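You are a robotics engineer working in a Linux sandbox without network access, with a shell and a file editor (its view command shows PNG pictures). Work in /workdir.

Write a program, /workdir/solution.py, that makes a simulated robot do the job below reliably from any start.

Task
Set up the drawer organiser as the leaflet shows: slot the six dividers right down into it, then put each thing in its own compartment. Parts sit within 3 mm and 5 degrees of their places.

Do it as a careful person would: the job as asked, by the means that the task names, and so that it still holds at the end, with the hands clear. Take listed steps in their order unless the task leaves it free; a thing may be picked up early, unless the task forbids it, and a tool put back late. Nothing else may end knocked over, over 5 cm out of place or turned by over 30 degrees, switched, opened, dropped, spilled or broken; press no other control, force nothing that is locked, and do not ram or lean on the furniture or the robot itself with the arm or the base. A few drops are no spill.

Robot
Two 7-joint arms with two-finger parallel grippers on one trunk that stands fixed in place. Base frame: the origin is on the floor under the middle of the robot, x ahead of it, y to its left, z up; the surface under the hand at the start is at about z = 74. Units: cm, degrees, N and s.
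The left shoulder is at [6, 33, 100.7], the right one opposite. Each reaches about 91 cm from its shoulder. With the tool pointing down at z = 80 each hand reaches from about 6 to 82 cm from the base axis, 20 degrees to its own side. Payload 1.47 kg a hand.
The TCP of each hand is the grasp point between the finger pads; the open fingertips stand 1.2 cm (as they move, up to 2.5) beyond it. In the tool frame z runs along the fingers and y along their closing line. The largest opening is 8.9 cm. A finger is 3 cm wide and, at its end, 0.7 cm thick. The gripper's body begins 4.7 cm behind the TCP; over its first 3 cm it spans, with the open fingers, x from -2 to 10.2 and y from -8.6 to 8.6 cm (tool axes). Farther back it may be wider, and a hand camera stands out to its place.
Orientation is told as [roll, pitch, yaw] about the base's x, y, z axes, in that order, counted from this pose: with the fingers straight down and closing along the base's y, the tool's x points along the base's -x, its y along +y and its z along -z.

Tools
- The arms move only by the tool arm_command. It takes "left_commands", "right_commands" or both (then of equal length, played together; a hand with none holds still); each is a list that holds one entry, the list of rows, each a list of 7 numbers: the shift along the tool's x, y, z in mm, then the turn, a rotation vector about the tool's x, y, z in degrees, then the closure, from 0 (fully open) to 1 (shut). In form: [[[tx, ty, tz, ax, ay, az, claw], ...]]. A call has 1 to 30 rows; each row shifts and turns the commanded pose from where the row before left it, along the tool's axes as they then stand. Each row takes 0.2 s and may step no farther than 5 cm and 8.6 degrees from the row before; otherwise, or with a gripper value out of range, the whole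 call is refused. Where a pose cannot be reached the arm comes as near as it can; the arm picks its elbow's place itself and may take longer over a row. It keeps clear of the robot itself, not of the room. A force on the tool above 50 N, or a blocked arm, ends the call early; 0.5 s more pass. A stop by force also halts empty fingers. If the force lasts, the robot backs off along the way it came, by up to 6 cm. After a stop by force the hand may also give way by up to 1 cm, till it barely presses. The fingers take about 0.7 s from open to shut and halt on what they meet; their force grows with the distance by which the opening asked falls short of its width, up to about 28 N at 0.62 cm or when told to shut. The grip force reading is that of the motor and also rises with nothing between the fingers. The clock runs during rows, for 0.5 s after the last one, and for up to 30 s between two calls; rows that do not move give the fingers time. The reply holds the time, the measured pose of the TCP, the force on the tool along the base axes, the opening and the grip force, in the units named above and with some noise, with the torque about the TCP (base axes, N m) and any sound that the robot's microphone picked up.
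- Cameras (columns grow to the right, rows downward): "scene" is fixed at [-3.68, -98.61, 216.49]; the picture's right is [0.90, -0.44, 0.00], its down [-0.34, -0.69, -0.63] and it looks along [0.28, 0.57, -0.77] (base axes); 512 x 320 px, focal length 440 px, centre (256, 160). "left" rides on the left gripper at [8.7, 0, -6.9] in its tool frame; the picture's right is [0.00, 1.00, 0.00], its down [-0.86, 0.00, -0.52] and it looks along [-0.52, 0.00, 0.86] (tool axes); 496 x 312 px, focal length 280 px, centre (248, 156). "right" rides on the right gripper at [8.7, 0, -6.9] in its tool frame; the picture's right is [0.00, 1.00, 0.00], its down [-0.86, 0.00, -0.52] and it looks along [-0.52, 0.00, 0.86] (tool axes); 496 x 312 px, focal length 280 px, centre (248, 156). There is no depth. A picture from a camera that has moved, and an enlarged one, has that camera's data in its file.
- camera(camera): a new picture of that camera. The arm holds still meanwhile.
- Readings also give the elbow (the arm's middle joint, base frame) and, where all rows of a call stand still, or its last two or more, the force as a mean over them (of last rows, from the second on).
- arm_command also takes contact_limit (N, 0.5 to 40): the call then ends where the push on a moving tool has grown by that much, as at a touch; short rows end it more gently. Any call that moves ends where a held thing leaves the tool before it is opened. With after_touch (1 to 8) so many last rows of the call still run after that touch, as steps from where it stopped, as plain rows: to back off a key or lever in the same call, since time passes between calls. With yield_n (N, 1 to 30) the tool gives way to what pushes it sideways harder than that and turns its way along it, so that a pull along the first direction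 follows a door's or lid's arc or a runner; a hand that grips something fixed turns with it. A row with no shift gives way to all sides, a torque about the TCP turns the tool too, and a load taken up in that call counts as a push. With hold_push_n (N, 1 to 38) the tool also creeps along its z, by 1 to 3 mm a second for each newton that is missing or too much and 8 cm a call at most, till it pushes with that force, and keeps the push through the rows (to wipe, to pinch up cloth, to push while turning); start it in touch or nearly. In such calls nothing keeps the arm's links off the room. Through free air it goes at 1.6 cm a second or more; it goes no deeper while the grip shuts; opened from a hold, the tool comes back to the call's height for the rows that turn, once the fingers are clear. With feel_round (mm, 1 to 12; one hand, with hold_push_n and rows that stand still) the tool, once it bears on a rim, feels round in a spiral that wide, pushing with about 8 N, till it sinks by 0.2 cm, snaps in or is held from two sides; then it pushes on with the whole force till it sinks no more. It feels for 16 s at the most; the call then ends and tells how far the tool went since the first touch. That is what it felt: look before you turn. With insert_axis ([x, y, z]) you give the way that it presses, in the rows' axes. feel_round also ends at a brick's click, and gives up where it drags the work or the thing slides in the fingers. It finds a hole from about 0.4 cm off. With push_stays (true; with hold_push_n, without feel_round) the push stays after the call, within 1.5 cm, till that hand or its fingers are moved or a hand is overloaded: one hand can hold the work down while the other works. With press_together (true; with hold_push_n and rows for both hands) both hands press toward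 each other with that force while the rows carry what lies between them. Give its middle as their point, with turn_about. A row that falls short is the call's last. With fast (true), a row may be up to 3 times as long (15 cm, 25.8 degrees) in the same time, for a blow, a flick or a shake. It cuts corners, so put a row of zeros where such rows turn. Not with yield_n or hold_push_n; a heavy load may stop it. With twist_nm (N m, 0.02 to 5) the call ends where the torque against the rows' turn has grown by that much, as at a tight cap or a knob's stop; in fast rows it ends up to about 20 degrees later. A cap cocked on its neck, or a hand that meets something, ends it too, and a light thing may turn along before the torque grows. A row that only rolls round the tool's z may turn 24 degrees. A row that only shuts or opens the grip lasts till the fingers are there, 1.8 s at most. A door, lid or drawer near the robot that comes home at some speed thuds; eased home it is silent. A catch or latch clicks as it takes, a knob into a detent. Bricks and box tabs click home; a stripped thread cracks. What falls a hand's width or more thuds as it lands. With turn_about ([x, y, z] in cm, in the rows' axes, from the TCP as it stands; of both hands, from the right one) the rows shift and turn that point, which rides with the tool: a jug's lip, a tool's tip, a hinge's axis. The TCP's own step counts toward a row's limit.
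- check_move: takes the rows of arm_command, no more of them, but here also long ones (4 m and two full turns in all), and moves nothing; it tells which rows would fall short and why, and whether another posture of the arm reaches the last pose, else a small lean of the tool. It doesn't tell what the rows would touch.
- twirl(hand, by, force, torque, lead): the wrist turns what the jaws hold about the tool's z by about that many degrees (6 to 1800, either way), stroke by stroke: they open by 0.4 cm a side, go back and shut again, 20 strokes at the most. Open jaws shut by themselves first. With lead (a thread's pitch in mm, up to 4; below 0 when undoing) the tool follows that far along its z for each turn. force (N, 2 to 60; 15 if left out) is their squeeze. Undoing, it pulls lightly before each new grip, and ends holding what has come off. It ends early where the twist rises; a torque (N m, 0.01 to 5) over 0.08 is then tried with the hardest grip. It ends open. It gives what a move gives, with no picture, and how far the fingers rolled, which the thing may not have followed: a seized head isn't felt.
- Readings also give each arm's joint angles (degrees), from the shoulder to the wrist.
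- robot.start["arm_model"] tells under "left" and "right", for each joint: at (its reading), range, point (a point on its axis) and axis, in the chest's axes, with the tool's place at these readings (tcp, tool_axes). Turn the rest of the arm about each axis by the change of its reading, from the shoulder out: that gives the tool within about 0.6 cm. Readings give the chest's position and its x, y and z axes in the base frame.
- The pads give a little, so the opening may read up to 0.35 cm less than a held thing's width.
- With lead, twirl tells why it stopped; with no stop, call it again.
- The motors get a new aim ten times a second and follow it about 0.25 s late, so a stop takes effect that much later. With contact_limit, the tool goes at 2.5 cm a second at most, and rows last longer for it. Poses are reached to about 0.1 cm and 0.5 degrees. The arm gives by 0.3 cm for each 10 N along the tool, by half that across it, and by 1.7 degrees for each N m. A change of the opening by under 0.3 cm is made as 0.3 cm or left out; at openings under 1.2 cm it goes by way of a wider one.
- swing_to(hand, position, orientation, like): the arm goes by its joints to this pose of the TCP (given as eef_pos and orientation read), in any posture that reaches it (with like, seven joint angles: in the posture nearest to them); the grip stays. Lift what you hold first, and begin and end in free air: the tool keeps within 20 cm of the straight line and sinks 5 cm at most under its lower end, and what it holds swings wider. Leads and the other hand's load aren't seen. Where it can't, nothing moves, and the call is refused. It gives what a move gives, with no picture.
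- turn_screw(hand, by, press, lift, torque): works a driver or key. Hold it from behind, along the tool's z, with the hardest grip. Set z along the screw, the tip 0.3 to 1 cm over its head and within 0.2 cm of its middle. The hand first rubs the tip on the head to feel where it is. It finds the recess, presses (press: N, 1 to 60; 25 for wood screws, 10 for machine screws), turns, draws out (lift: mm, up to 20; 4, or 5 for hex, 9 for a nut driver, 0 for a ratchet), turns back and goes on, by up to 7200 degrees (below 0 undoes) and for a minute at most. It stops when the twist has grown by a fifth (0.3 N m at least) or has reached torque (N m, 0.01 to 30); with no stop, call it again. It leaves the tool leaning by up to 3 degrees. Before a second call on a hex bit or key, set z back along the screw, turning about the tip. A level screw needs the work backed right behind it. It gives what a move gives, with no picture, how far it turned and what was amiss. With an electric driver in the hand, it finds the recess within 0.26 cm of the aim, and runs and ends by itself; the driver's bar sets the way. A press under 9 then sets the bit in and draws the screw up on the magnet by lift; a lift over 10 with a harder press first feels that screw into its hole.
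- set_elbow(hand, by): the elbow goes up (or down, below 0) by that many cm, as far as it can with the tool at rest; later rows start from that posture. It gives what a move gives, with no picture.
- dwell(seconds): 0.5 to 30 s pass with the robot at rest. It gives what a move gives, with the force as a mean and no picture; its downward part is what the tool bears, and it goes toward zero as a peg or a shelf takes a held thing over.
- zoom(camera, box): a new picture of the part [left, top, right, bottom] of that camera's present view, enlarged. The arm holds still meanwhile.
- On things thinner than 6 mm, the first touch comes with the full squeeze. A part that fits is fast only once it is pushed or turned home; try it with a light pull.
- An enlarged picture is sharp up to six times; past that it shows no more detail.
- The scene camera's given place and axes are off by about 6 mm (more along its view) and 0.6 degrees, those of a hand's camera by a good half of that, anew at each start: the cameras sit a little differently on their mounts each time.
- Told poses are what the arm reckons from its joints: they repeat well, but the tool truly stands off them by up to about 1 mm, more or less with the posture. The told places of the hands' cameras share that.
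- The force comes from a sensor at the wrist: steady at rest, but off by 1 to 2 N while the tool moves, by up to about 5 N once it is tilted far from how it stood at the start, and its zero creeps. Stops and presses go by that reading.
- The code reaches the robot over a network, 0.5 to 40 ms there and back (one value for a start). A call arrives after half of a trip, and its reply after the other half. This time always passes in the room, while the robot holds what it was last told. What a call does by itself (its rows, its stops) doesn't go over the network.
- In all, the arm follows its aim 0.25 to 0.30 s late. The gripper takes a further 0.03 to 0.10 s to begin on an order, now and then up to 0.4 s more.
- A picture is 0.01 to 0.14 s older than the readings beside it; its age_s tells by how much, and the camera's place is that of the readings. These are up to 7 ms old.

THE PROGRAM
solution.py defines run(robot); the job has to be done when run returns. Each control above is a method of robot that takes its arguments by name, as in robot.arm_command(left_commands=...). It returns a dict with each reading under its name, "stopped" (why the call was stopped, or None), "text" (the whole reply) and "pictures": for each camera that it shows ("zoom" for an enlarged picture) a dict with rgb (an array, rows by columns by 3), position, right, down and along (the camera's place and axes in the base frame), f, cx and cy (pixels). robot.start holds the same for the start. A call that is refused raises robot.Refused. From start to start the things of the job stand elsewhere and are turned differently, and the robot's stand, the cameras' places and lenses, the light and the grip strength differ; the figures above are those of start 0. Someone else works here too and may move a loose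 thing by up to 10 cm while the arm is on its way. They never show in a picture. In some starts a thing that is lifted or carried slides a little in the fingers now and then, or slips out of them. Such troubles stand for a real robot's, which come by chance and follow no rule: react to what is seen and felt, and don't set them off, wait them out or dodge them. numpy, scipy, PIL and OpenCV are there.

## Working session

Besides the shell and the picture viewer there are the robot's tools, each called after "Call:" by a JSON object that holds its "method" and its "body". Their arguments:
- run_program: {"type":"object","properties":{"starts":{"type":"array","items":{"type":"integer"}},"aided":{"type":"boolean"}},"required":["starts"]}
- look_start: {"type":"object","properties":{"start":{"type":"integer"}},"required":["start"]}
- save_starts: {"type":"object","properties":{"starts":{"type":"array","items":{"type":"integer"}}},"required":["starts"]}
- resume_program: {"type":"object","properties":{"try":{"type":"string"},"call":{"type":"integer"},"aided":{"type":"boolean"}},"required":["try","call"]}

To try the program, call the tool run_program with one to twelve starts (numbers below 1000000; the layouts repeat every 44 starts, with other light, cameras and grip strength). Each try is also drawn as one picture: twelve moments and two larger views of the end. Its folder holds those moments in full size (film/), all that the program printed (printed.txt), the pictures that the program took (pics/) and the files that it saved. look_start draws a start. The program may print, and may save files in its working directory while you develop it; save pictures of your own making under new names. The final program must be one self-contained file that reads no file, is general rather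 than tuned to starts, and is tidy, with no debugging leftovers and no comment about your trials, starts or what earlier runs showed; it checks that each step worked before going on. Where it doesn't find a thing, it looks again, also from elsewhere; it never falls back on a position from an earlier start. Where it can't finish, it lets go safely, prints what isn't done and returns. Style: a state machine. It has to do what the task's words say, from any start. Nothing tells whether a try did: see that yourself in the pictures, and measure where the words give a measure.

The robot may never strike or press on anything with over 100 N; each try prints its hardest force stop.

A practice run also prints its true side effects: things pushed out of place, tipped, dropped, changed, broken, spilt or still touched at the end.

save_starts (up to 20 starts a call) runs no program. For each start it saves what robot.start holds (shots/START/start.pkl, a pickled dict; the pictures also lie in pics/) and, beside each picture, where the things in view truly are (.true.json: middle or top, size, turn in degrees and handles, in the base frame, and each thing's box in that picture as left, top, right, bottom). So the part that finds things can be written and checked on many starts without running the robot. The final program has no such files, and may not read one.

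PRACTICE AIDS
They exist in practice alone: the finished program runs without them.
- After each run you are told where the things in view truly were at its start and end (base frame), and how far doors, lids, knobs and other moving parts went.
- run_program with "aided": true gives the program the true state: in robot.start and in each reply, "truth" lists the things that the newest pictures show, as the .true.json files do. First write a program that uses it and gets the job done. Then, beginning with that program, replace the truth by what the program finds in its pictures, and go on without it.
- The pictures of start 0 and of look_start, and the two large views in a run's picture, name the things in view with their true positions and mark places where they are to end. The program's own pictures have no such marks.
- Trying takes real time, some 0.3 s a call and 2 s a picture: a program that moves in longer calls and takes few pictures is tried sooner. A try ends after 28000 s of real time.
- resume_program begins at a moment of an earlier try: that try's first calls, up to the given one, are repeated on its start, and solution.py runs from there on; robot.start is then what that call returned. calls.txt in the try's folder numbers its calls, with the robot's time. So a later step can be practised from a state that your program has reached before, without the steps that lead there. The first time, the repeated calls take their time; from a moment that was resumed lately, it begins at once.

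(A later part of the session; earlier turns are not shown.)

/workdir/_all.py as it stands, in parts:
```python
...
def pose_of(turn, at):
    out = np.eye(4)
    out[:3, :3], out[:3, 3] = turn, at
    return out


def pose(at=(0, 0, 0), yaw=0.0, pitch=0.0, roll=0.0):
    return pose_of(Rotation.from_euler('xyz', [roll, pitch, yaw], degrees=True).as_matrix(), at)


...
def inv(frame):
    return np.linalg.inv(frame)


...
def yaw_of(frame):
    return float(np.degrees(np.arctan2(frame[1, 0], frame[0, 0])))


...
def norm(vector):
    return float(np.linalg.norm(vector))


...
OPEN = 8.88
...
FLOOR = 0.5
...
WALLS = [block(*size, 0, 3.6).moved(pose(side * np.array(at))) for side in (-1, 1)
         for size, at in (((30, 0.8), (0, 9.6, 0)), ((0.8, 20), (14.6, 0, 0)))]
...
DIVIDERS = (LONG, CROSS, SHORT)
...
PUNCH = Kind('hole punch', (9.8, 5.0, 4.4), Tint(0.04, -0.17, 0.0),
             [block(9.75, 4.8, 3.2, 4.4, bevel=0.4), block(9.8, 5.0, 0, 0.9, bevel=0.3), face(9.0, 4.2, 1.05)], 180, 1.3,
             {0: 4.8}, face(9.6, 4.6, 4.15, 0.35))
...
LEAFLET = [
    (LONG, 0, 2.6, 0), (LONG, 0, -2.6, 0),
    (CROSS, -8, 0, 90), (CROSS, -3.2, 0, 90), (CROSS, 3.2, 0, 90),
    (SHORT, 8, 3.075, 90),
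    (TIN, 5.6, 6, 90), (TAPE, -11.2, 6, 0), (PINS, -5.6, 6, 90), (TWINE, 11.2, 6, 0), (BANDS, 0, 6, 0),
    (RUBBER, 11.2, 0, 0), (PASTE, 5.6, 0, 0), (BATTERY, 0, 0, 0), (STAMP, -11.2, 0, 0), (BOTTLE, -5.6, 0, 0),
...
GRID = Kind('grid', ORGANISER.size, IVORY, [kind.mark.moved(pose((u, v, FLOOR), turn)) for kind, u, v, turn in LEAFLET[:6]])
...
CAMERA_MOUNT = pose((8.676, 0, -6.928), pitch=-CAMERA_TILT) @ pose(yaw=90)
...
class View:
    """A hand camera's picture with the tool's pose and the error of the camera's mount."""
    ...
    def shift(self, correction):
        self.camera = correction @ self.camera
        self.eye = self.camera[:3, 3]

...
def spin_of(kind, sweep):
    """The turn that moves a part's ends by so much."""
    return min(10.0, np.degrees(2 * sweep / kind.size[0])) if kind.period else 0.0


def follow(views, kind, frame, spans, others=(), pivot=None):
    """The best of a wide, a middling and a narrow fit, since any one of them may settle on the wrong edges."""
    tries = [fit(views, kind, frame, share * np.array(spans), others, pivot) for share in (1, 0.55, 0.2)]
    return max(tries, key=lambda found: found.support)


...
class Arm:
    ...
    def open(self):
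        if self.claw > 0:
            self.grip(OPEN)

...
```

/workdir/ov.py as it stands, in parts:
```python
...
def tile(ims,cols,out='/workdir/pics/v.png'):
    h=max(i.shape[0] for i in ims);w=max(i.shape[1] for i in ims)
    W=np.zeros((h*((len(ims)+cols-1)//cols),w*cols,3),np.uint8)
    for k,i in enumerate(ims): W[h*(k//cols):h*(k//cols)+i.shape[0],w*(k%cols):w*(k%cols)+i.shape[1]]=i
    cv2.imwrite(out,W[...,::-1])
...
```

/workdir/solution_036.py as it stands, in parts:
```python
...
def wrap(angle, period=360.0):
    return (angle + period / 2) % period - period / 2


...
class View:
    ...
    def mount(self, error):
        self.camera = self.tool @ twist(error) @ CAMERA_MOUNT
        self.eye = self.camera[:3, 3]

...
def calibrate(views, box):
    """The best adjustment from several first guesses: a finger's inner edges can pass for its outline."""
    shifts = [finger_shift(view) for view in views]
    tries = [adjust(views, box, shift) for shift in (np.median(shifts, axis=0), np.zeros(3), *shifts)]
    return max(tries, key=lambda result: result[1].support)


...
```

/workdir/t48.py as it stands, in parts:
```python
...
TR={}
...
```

View /workdir/pics/v.png

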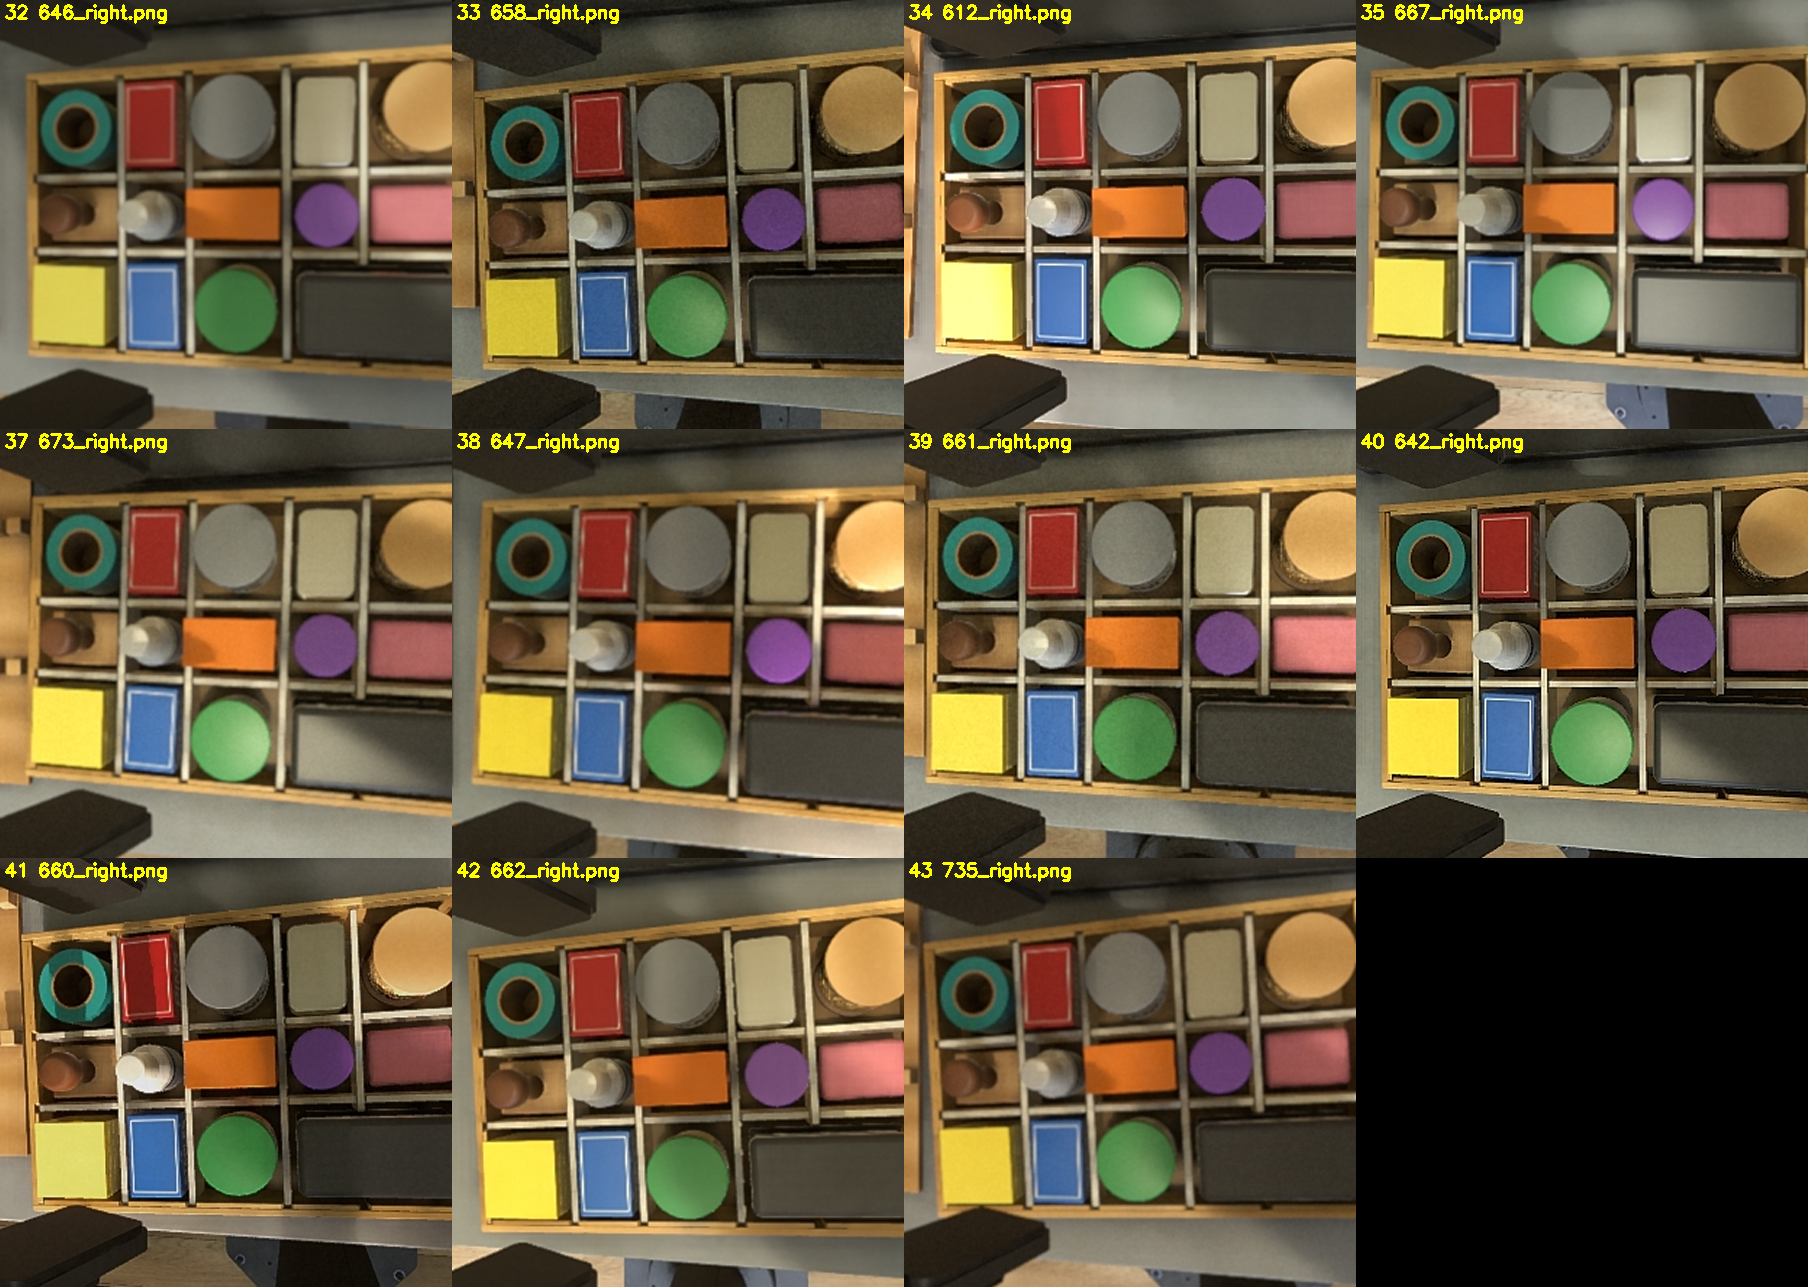

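```bash
cd /workdir; cat > t49.py <<'EOF'
from t48 import *
def load(p):
    j=json.load(open(p[:-3]+'json')); j['rgb']=np.array(Image.open(p).convert('RGB'))
    axes=Rotation.from_matrix(np.column_stack([j['right'],j['down'],j['along']])).as_matrix()
    tool=pose_of(axes,j['position'])@inv(CAMERA_MOUNT)
    return View(j,tool[:3,3],OPEN,np.zeros(6))
diffs=[]
for s,(box,rows) in TR.items():
    f=sorted(glob.glob(f'runs/037_start{s}/pics/*_right.png'),key=lambda p:int(os.path.basename(p).split('_')[0]))[-3:]
    views=[load(p) for p in f]
    goals={k:box@pose((u,-6 if k is PUNCH else v,FLOOR),turn) for k,u,v,turn in LEAFLET}
    bodies=lambda but:[(WALLS,box)]+[(k.solids,box@pose((u,v,FLOOR),turn)) for k,u,v,turn in LEAFLET if k is not but and (but is not GRID or k not in DIVIDERS)]
    for v in views:
        for sp in (.8,.2):
            g=follow([v],GRID,box,(sp,sp,sp,0,0,2*sp),bodies(GRID)); v.shift(box@inv(g.frame))
    listed={k:t for n,k,g,t in rows}; out=[]
    for k,goal in goals.items():
        if k in DIVIDERS: continue
        r=follow(views,k,goal,(.5,.5,0,0,0,spin_of(k,.3)),bodies(k)); off=inv(goal)@r.frame
        if k in listed: diffs.append(norm(r.frame[:2,3]-listed[k][:2]))
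        else: out.append('%s %.1fmm %.1fdeg s%.2f'%(k.name.split()[-2]+k.name.split()[-1],10*norm(off[:2,3]),abs(yaw_of(off)),r.support))
    print(s,'; '.join(out))
print('picture measure against truth on listed things: mean %.1f mm, 95%% %.1f, max %.1f'%(10*np.mean(diffs),10*np.percentile(diffs,95),10*max(diffs)))
EOF
OMP_NUM_THREADS=1 python t49.py; for s in 33 43; do echo "== $s"; grep -vE "s (arm_command|camera|swing_to|zoom)$" runs/037_start$s/calls.txt | cut -c1-220; done
```

```text
32 stamptin 0.7mm 2.2deg s0.71; pinbox 0.8mm 0.4deg s0.65; twinespool 0.7mm 0.0deg s0.63; bandtub 0.9mm 0.0deg s0.66; memocube 1.0mm 0.6deg s0.65
33 stamptin 0.9mm 1.7deg s0.87; taperoll 0.3mm 0.0deg s0.92; pinbox 0.7mm 0.4deg s0.88; twinespool 0.5mm 0.0deg s0.76; bandtub 1.3mm 0.0deg s0.80
34 stamptin 0.7mm 0.0deg s0.84; twinespool 0.5mm 0.0deg s0.77; batterycarton 0.8mm 0.5deg s0.97; addressstamp 0.5mm 0.2deg s0.79; cliptub 0.8mm 0.0deg s0.83
35 stamptin 1.5mm 1.6deg s0.88; taperoll 0.7mm 0.0deg s0.91; pinbox 0.4mm 0.1deg s0.79; twinespool 0.5mm 0.0deg s0.78; bandtub 0.2mm 0.0deg s0.77
37 stamptin 0.6mm 0.0deg s0.85; twinespool 0.8mm 0.0deg s0.67; cliptub 2.0mm 0.0deg s0.76; memocube 0.7mm 0.2deg s0.78; holepunch 0.8mm 0.7deg s0.60
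38 stamptin 0.7mm 0.6deg s0.84; taperoll 0.7mm 0.0deg s0.79; pinbox 0.7mm 0.6deg s0.69; twinespool 1.2mm 0.0deg s0.57; bandtub 0.2mm 0.0deg s0.70
39 stamptin 1.2mm 0.4deg s0.86; taperoll 0.2mm 0.0deg s0.88; pinbox 0.2mm 0.1deg s0.85; twinespool 0.9mm 0.0deg s0.79; bandtub 1.0mm 0.0deg s0.78
40 stamptin 0.7mm 0.9deg s0.87; twinespool 1.5mm 0.0deg s0.80; bandtub 0.7mm 0.0deg s0.81; cliptub 2.0mm 0.0deg s0.81; memocube 0.4mm 0.2deg s0.96
41 stamptin 0.3mm 0.3deg s0.83; taperoll 0.1mm 0.0deg s0.88; pinbox 0.4mm 0.6deg s0.86; twinespool 1.4mm 0.0deg s0.76; bandtub 1.0mm 0.0deg s0.81
42 stamptin 2.5mm 0.9deg s0.89; twinespool 0.9mm 0.0deg s0.78; bandtub 0.4mm 0.0deg s0.81; blockrubber 0.1mm 0.7deg s0.90; cliptub 1.1mm 0.0deg s0.79
43 stamptin 0.6mm 0.8deg s0.89; taperoll 1.0mm 0.0deg s0.74; pinbox 0.6mm 1.2deg s0.71; twinespool 1.1mm 0.0deg s0.67; bandtub 0.3mm 0.0deg s0.72
picture measure against truth on listed things: mean 0.7 mm, 95% 1.5, max 1.8
== 33
== 43
```

```bash
cd /workdir; cmp solution.py solution_036.py && echo same
cat > solution.py <<'EOF'
def run(robot):
    seen = {}
    for left in (90, 200, 300):
        for top in (0, 100, 200):
            for thing in robot.zoom(camera='right', box=[left, top, left + 120, top + 110]).get('truth', []):
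                if 'divider' not in thing['name']:
                    seen[thing['name']] = thing
    for name, thing in seen.items():
        print(name, thing['centre'], 'yaw', thing['yaw'], 'tilt', thing['tilt'])
EOF
for s in 33 37 40 42 43; do echo -n "$s: "; grep camera runs/037_start$s/calls.txt | tail -1; done
```

```text
same
33: 601 1108.5 s camera
37: 615 1141.0 s camera
40: 585 1083.3 s camera
42: 604 1091.2 s camera
43: 675 1284.1 s camera
```

Call:
{"method": "resume_program", "body": {"try": "037_start42", "call": 604, "aided": true}}

```text
start 42: the program ran to its end; ended at 1091 s after 9 calls; force stops 0; side effects: none; picture: runs/038_start42/film.png
truly, at the start (base frame, cm): drawer organiser middle [48.1, -4.3, 75.8], turned -87.0 degrees; long divider middle [54.5, 33.5, 76.0], turned 0.0 degrees; long divider middle [54.5, 30.3, 76.0], turned 0.0 degrees; cross divider middle [54.5, 27.1, 76.0], turned 0.0 degrees; cross divider middle [54.5, 23.9, 76.0], turned 0.0 degrees; cross divider middle [54.5, 20.7, 76.0], turned 0.0 degrees; short divider middle [54.5, 17.5, 76.0], turned 0.0 degrees; memo cube middle [53.5, -33.9, 76.5], turned 0.0 degrees; staple box middle [68.0, -16.7, 76.1], turned -87.0 degrees; paper clip tub middle [44.3, -45.2, 76.4], turned -90.0 degrees; hole punch middle [62.8, -26.2, 76.6], turned 0.0 degrees; address stamp middle [54.0, -45.2, 77.3], turned -70.0 degrees; correction fluid bottle middle [69.8, -9.4, 77.7], turned 26.0 degrees; battery carton middle [44.0, -36.0, 77.0], turned -102.0 degrees; paste pot middle [68.0, 4.3, 77.0], turned -90.0 degrees; block rubber middle [63.8, -44.8, 75.4], turned -115.0 degrees
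truly, at the end (base frame, cm): drawer organiser middle [48.1, -4.4, 75.8], turned -87.0 degrees; long divider middle [45.5, -4.5, 75.9], turned -87.0 degrees; long divider middle [50.7, -4.2, 75.9], turned -87.0 degrees; cross divider middle [48.3, -7.6, 75.9], turned 3.0 degrees; cross divider middle [48.0, -1.2, 75.9], turned 3.0 degrees; cross divider middle [47.7, 3.6, 75.9], turned 3.0 degrees; short divider middle [51.6, -12.2, 75.9], turned 3.0 degrees; memo cube middle [41.5, 6.5, 76.6], turned 3.0 degrees; staple box middle [41.9, 0.9, 76.2], turned -87.0 degrees; paper clip tub middle [42.0, -4.7, 76.5], turned -57.0 degrees; hole punch middle [42.4, -13.5, 76.7], turned 93.0 degrees; address stamp middle [47.5, 6.8, 77.4], turned -88.0 degrees; correction fluid bottle middle [47.9, 1.2, 77.8], turned 28.0 degrees; battery carton middle [48.1, -4.4, 77.1], turned -87.0 degrees; paste pot middle [48.4, -10.1, 77.1], turned -88.0 degrees; block rubber middle [48.7, -15.6, 75.5], turned -86.0 degrees
drawer organiser [48.1, -4.4, 75.8] yaw -87.0 tilt 0
memo cube [41.5, 6.5, 76.6] yaw 3.0 tilt 0
staple box [41.9, 0.9, 76.2] yaw -87.0 tilt 0
paper clip tub [42.0, -4.7, 76.5] yaw -57.0 tilt 0
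hole punch [42.4, -13.5, 76.7] yaw 93.0 tilt 0
address stamp [47.5, 6.8, 77.4] yaw -88.0 tilt 0
correction fluid bottle [47.9, 1.2, 77.8] yaw 28.0 tilt 0
battery carton [48.1, -4.4, 77.1] yaw -87.0 tilt 0
paste pot [48.4, -10.1, 77.1] yaw -88.0 tilt 0
block rubber [48.7, -15.6, 75.5] yaw -86.0 tilt 0
```

Call:
{"method": "resume_program", "body": {"try": "037_start43", "call": 675, "aided": true}}

```text
start 43: the program ran to its end; ended at 1284 s after 9 calls; force stops 0; side effects: none; picture: runs/039_start43/film.png
truly, at the start (base frame, cm): drawer organiser middle [39.7, 13.0, 75.8], turned -87.0 degrees; long divider middle [44.5, 48.5, 76.0], turned 0.0 degrees; long divider middle [44.5, 45.3, 76.0], turned 0.0 degrees; cross divider middle [44.5, 42.1, 76.0], turned 0.0 degrees; cross divider middle [44.5, 38.9, 76.0], turned 0.0 degrees; cross divider middle [44.5, 35.7, 76.0], turned 0.0 degrees; short divider middle [44.5, 32.5, 76.0], turned 0.0 degrees; memo cube middle [43.7, -22.6, 76.5], turned -84.0 degrees; staple box middle [58.0, -1.7, 76.1], turned -87.0 degrees; paper clip tub middle [33.9, -31.3, 76.4], turned -93.0 degrees; hole punch middle [53.3, -13.2, 76.6], turned -3.0 degrees; address stamp middle [44.3, -29.7, 77.3], turned -156.0 degrees; correction fluid bottle middle [59.3, 5.9, 77.7], turned -64.0 degrees; battery carton middle [34.0, -22.1, 77.0], turned -105.0 degrees; paste pot middle [58.0, 19.3, 77.0], turned -90.0 degrees; block rubber middle [53.4, -31.8, 75.4], turned -118.0 degrees
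truly, at the end (base frame, cm): drawer organiser middle [39.7, 12.8, 75.8], turned -87.0 degrees; long divider middle [37.0, 12.7, 75.9], turned -87.0 degrees; long divider middle [42.2, 13.0, 75.9], turned -87.0 degrees; cross divider middle [39.2, 20.8, 75.9], turned 3.0 degrees; cross divider middle [39.5, 16.0, 75.9], turned 3.0 degrees; cross divider middle [39.8, 9.6, 75.9], turned 3.0 degrees; short divider middle [43.1, 5.0, 75.9], turned 3.0 degrees; memo cube middle [32.9, 23.6, 76.6], turned -87.0 degrees; staple box middle [33.3, 18.1, 76.2], turned -88.0 degrees; paper clip tub middle [33.6, 12.6, 76.5], turned -44.0 degrees; hole punch middle [34.0, 3.7, 76.7], turned 94.0 degrees; address stamp middle [39.0, 24.0, 77.4], turned -88.0 degrees; correction fluid bottle middle [39.3, 18.3, 77.8], turned -61.0 degrees; battery carton middle [39.6, 12.8, 77.1], turned -87.0 degrees; paste pot middle [39.9, 7.3, 77.1], turned -102.0 degrees; block rubber middle [40.3, 1.6, 75.5], turned -86.0 degrees
drawer organiser [39.7, 12.8, 75.8] yaw -87.0 tilt 0
memo cube [32.9, 23.6, 76.6] yaw -87.0 tilt 0
staple box [33.3, 18.1, 76.2] yaw -88.0 tilt 0
paper clip tub [33.6, 12.6, 76.5] yaw -44.0 tilt 0
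hole punch [34.0, 3.7, 76.7] yaw 94.0 tilt 0
address stamp [39.0, 24.0, 77.4] yaw -88.0 tilt 0
correction fluid bottle [39.3, 18.3, 77.8] yaw -61.0 tilt 0
battery carton [39.6, 12.8, 77.1] yaw -87.0 tilt 0
paste pot [39.9, 7.3, 77.1] yaw -102.0 tilt 0
block rubber [40.3, 1.6, 75.5] yaw -86.0 tilt 0
```

Call:
{"method": "resume_program", "body": {"try": "037_start33", "call": 601, "aided": true}}

```text
start 33: the program ran to its end; ended at 1109 s after 9 calls; force stops 0; side effects: none; picture: runs/040_start33/film.png
truly, at the start (base frame, cm): drawer organiser middle [42.7, -1.2, 75.8], turned -87.0 degrees; long divider middle [50.1, 33.9, 76.0], turned 1.0 degrees; long divider middle [50.2, 30.7, 76.0], turned 1.0 degrees; cross divider middle [50.3, 27.5, 76.0], turned 1.0 degrees; cross divider middle [50.4, 24.3, 76.0], turned 1.0 degrees; cross divider middle [50.4, 21.1, 76.0], turned 1.0 degrees; short divider middle [50.5, 17.9, 76.0], turned 1.0 degrees; memo cube middle [48.7, -36.0, 76.5], turned -81.0 degrees; staple box middle [63.0, -16.7, 76.1], turned -87.0 degrees; paper clip tub middle [38.4, -44.9, 76.4], turned 160.0 degrees; hole punch middle [57.8, -26.2, 76.6], turned 0.0 degrees; address stamp middle [51.0, -47.0, 77.3], turned -66.0 degrees; correction fluid bottle middle [63.0, -9.7, 77.7], turned -90.0 degrees; battery carton middle [39.0, -36.0, 77.0], turned -102.0 degrees; paste pot middle [63.0, 4.3, 77.0], turned -90.0 degrees; block rubber middle [58.8, -44.8, 75.4], turned -115.0 degrees
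truly, at the end (base frame, cm): drawer organiser middle [42.7, -1.3, 75.8], turned -87.0 degrees; long divider middle [40.1, -1.4, 75.9], turned -87.0 degrees; long divider middle [45.3, -1.2, 75.9], turned -87.0 degrees; cross divider middle [42.5, 1.9, 75.9], turned 3.0 degrees; cross divider middle [42.9, -4.5, 75.9], turned 3.0 degrees; cross divider middle [42.3, 6.7, 75.9], turned 3.0 degrees; short divider middle [46.1, -9.1, 75.9], turned 3.0 degrees; memo cube middle [36.1, 9.6, 76.6], turned -87.0 degrees; staple box middle [36.4, 4.0, 76.2], turned -86.0 degrees; paper clip tub middle [36.7, -1.6, 76.5], turned -124.0 degrees; hole punch middle [37.0, -10.4, 76.7], turned 93.0 degrees; address stamp middle [42.1, 9.9, 77.4], turned -88.0 degrees; correction fluid bottle middle [42.4, 4.3, 77.8], turned -87.0 degrees; battery carton middle [42.6, -1.4, 77.1], turned -87.0 degrees; paste pot middle [42.8, -6.9, 77.1], turned -85.0 degrees; block rubber middle [43.3, -12.5, 75.5], turned -86.0 degrees
drawer organiser [42.7, -1.3, 75.8] yaw -87.0 tilt 0
memo cube [36.1, 9.6, 76.6] yaw -87.0 tilt 0
staple box [36.4, 4.0, 76.2] yaw -86.0 tilt 0
paper clip tub [36.7, -1.6, 76.5] yaw -124.0 tilt 0
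hole punch [37.0, -10.4, 76.7] yaw 93.0 tilt 0
address stamp [42.1, 9.9, 77.4] yaw -88.0 tilt 0
correction fluid bottle [42.4, 4.3, 77.8] yaw -87.0 tilt 0
battery carton [42.6, -1.4, 77.1] yaw -87.0 tilt 0
paste pot [42.8, -6.9, 77.1] yaw -85.0 tilt 0
block rubber [43.3, -12.5, 75.5] yaw -86.0 tilt 0
```

```bash
cd /workdir; cp solution_036.py solution.py; cmp solution.py runs/037_start43/solution.py && echo "restored: identical to the tested file"
cat > t50.py <<'EOF'
from t48 import *
def load(p):
    j=json.load(open(p[:-3]+'json')); j['rgb']=np.array(Image.open(p).convert('RGB'))
    axes=Rotation.from_matrix(np.column_stack([j['right'],j['down'],j['along']])).as_matrix()
    tool=pose_of(axes,j['position'])@inv(CAMERA_MOUNT)
    return View(j,tool[:3,3],OPEN,np.zeros(6))
S.note=lambda *a:None
for s in ('42','37','40'):
    box,rows=TR[s]
    f=sorted(glob.glob(f'runs/037_start{s}/pics/*_right.png'),key=lambda p:int(os.path.basename(p).split('_')[0]))
    cal=[v for v in map(load,f[:9]) if norm(v.eye[:2]-box[:2,3])<10.5][:5]
    err,found=calibrate(cal,box); views=[load(p) for p in f[-3:]]
    bodies=lambda but:[(WALLS,box)]+[(k.solids,box@pose((u,v,FLOOR),turn)) for k,u,v,turn in LEAFLET if k is not but and (but is not GRID or k not in DIVIDERS)]
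    for v in views:
        v.mount(err); g=follow([v],GRID,box,(.5,.5,0,0,0,1.2),bodies(GRID)); v.shift(box@inv(g.frame))
    listed={k:t for n,k,g,t in rows}; out=[]; d=[]
    for k,u,v,turn in LEAFLET[6:]:
        goal=box@pose((u,-6 if k is PUNCH else v,FLOOR),turn); r=follow(views,k,goal,(.5,.5,0,0,0,spin_of(k,.3)),bodies(k))
        if k in listed: d.append(10*norm(r.frame[:2,3]-listed[k][:2]))
        else: out.append('%s %.1f mm'%(k.name,10*norm((inv(goal)@r.frame)[:2,3]))+str(np.round([10*norm((inv(goal)@follow([w],k,goal,(.5,.5,0,0,0,spin_of(k,.3)),bodies(k)).frame)[:2,3]) for w in views],1)))
    print(s,len(cal),'support %.2f'%found.support,out,'check vs truth mean %.1f'%np.mean(d))
# five slanted views in a row mark the search after a slip
ims=[]
for s in ('33','43'):
    f=sorted(glob.glob(f'runs/037_start{s}/pics/*t.png'),key=lambda p:int(os.path.basename(p).split('_')[0]))
    J=[json.load(open(p[:-3]+'json')) for p in f]; i=20
    while i<len(f)-5:
        eyes=np.array([j['position'] for j in J[i:i+5]]); yaws=np.array([np.degrees(np.arctan2(j['right'][1],j['right'][0])) for j in J[i:i+5]])
        if (np.abs(wrap(np.diff(yaws))-70)<3).all():
            for k in (1,3):
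                im=np.array(Image.open(f[i+k]).convert('RGB')); cv2.putText(im,s+' '+os.path.basename(f[i+k]),(4,18),0,.6,(255,255,0),2); ims.append(im)
            i+=4
        i+=1
tile(ims,2)
EOF
OMP_NUM_THREADS=1 python t50.py
```

```text
restored: identical to the tested file
42 5 support 0.89 ['stamp tin 2.5 mm[2.1 2.6 2.5]', 'twine spool 0.6 mm[0.6 0.7 0.7]', 'rubber band tub 0.5 mm[0.6 0.2 0.7]', 'block rubber 0.2 mm[0.6 0.1 3.2]', 'paper clip tub 0.8 mm[0.8 0.9 0.9]'] check vs truth mean 0.9
37 5 support 0.81 ['stamp tin 0.6 mm[0.7 0.6 0.5]', 'twine spool 0.9 mm[0.7 1.1 1.6]', 'paper clip tub 2.0 mm[1.9 1.9 2.1]', 'memo cube 0.4 mm[0.5 0.4 0.9]', 'hole punch 0.9 mm[0.9 2.3 0.8]'] check vs truth mean 0.3
40 5 support 0.89 ['stamp tin 0.6 mm[0.7 0.6 0.5]', 'twine spool 1.5 mm[1.4 1.6 1.3]', 'rubber band tub 0.8 mm[0.6 0.9 0.8]', 'paper clip tub 2.1 mm[1.9 2.  2.2]', 'memo cube 0.4 mm[0.5 0.4 0.7]'] check vs truth mean 1.0
```

View /workdir/pics/v.png

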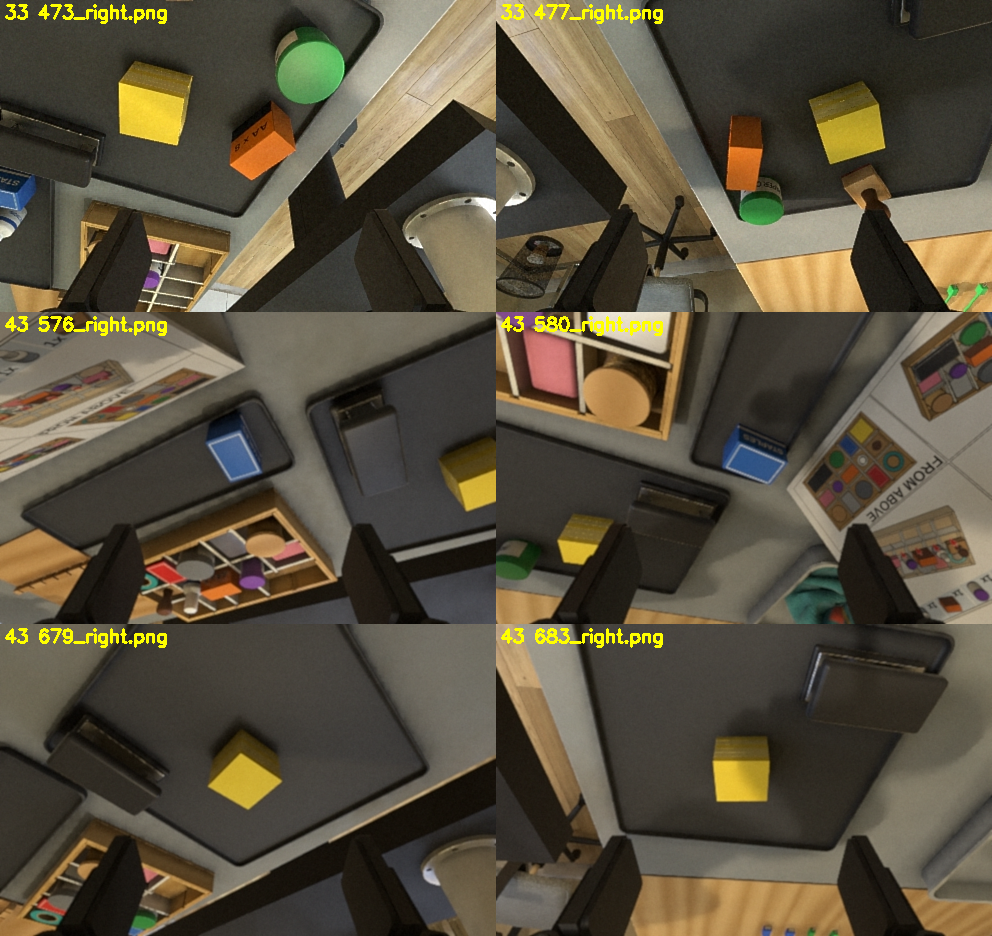

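```bash
cd /workdir; md5sum solution.py runs/037_start32/solution.py; python -m py_compile solution.py && echo compiles; python -m pyflakes solution.py 2>&1 | head; grep -nE "^(import|from) " solution.py; echo "-- file access / debug leftovers:"; grep -nE "[^.a-z_ ]open\(| open\([^s]|pickle|np\.(load|save)|imread|imwrite|note\(|#dbg|truth|sleep|dwell" solution.py; echo "-- comments:"; grep -nE "#" solution.py | grep -v -- "-----" | cut -c1-150
```

```text
28f354bdb16c9bce4b688e94ec7accbe  solution.py
28f354bdb16c9bce4b688e94ec7accbe  runs/037_start32/solution.py
compiles
python3.13: No module named pyflakes
7:import copy
8:import itertools
9:from contextlib import suppress
10:from dataclasses import dataclass, field, replace
11:from enum import Enum, auto
13:import cv2
14:import numpy as np
15:from scipy.ndimage import gaussian_filter1d
16:from scipy.optimize import least_squares
17:from scipy.spatial.transform import Rotation
-- file access / debug leftovers:
-- comments:
179:    period: float = 180.0      # the turn after which it looks the same; 0 for a round thing
180:    depth: float = 1.2         # how far below its top the fingertips go
181:    grips: dict = None         # the width between the pads, by the tool's turn against the part
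182:    mark: Solid = None         # the outline from above by which it is searched
250:# The leaflet, step by step: each part with its place and turn in the organiser, whose x points to
251:# the robot's right and whose y points away from it. Within a step the low things come first, since
252:# the fingers need the room beside them.
260:# The things whose shape is the same either way up, with the heights at which their sides are paler than if upside down.
996:# By how much the fingers open past a part's width, and what the room round them then counts for.
1102:    offer: np.ndarray = None    # the other hand's pose, where the part is taken from that
1103:    goal: np.ndarray = None     # in the organiser
1212:MISREADINGS = (ValueError, IndexError, cv2.error)    # what a picture without the expected outline may raise
1214:# Where the left camera stands, from the middle of the organiser's rim, with its heading and slant.
1219:# The same for the right camera.
1222:# What does not show from there is searched again with all the stands shifted.
1224:# Where a part may have rolled, from where it was last.
1248:    goal: np.ndarray            # in the organiser
1249:    frame: np.ndarray = None    # where it is, if that is known
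1250:    last: np.ndarray = None     # else where it was
1255:    misses: list = field(default_factory=list)    # grips that did not take it
1270:        self.box = None         # the organiser's pose
1272:        self.held = None        # the part's pose in the tool
1363:            if kind is LONG:    # its ends may be out of sight
1397:        sunk = self.inside(found.frame) and abs(found.frame[2, 2]) > 0.9    # then shade hides the print on its sides
1472:            if part.misses and self.stands_ready(part):    # a neighbour may have been moved into the fingers' way
```

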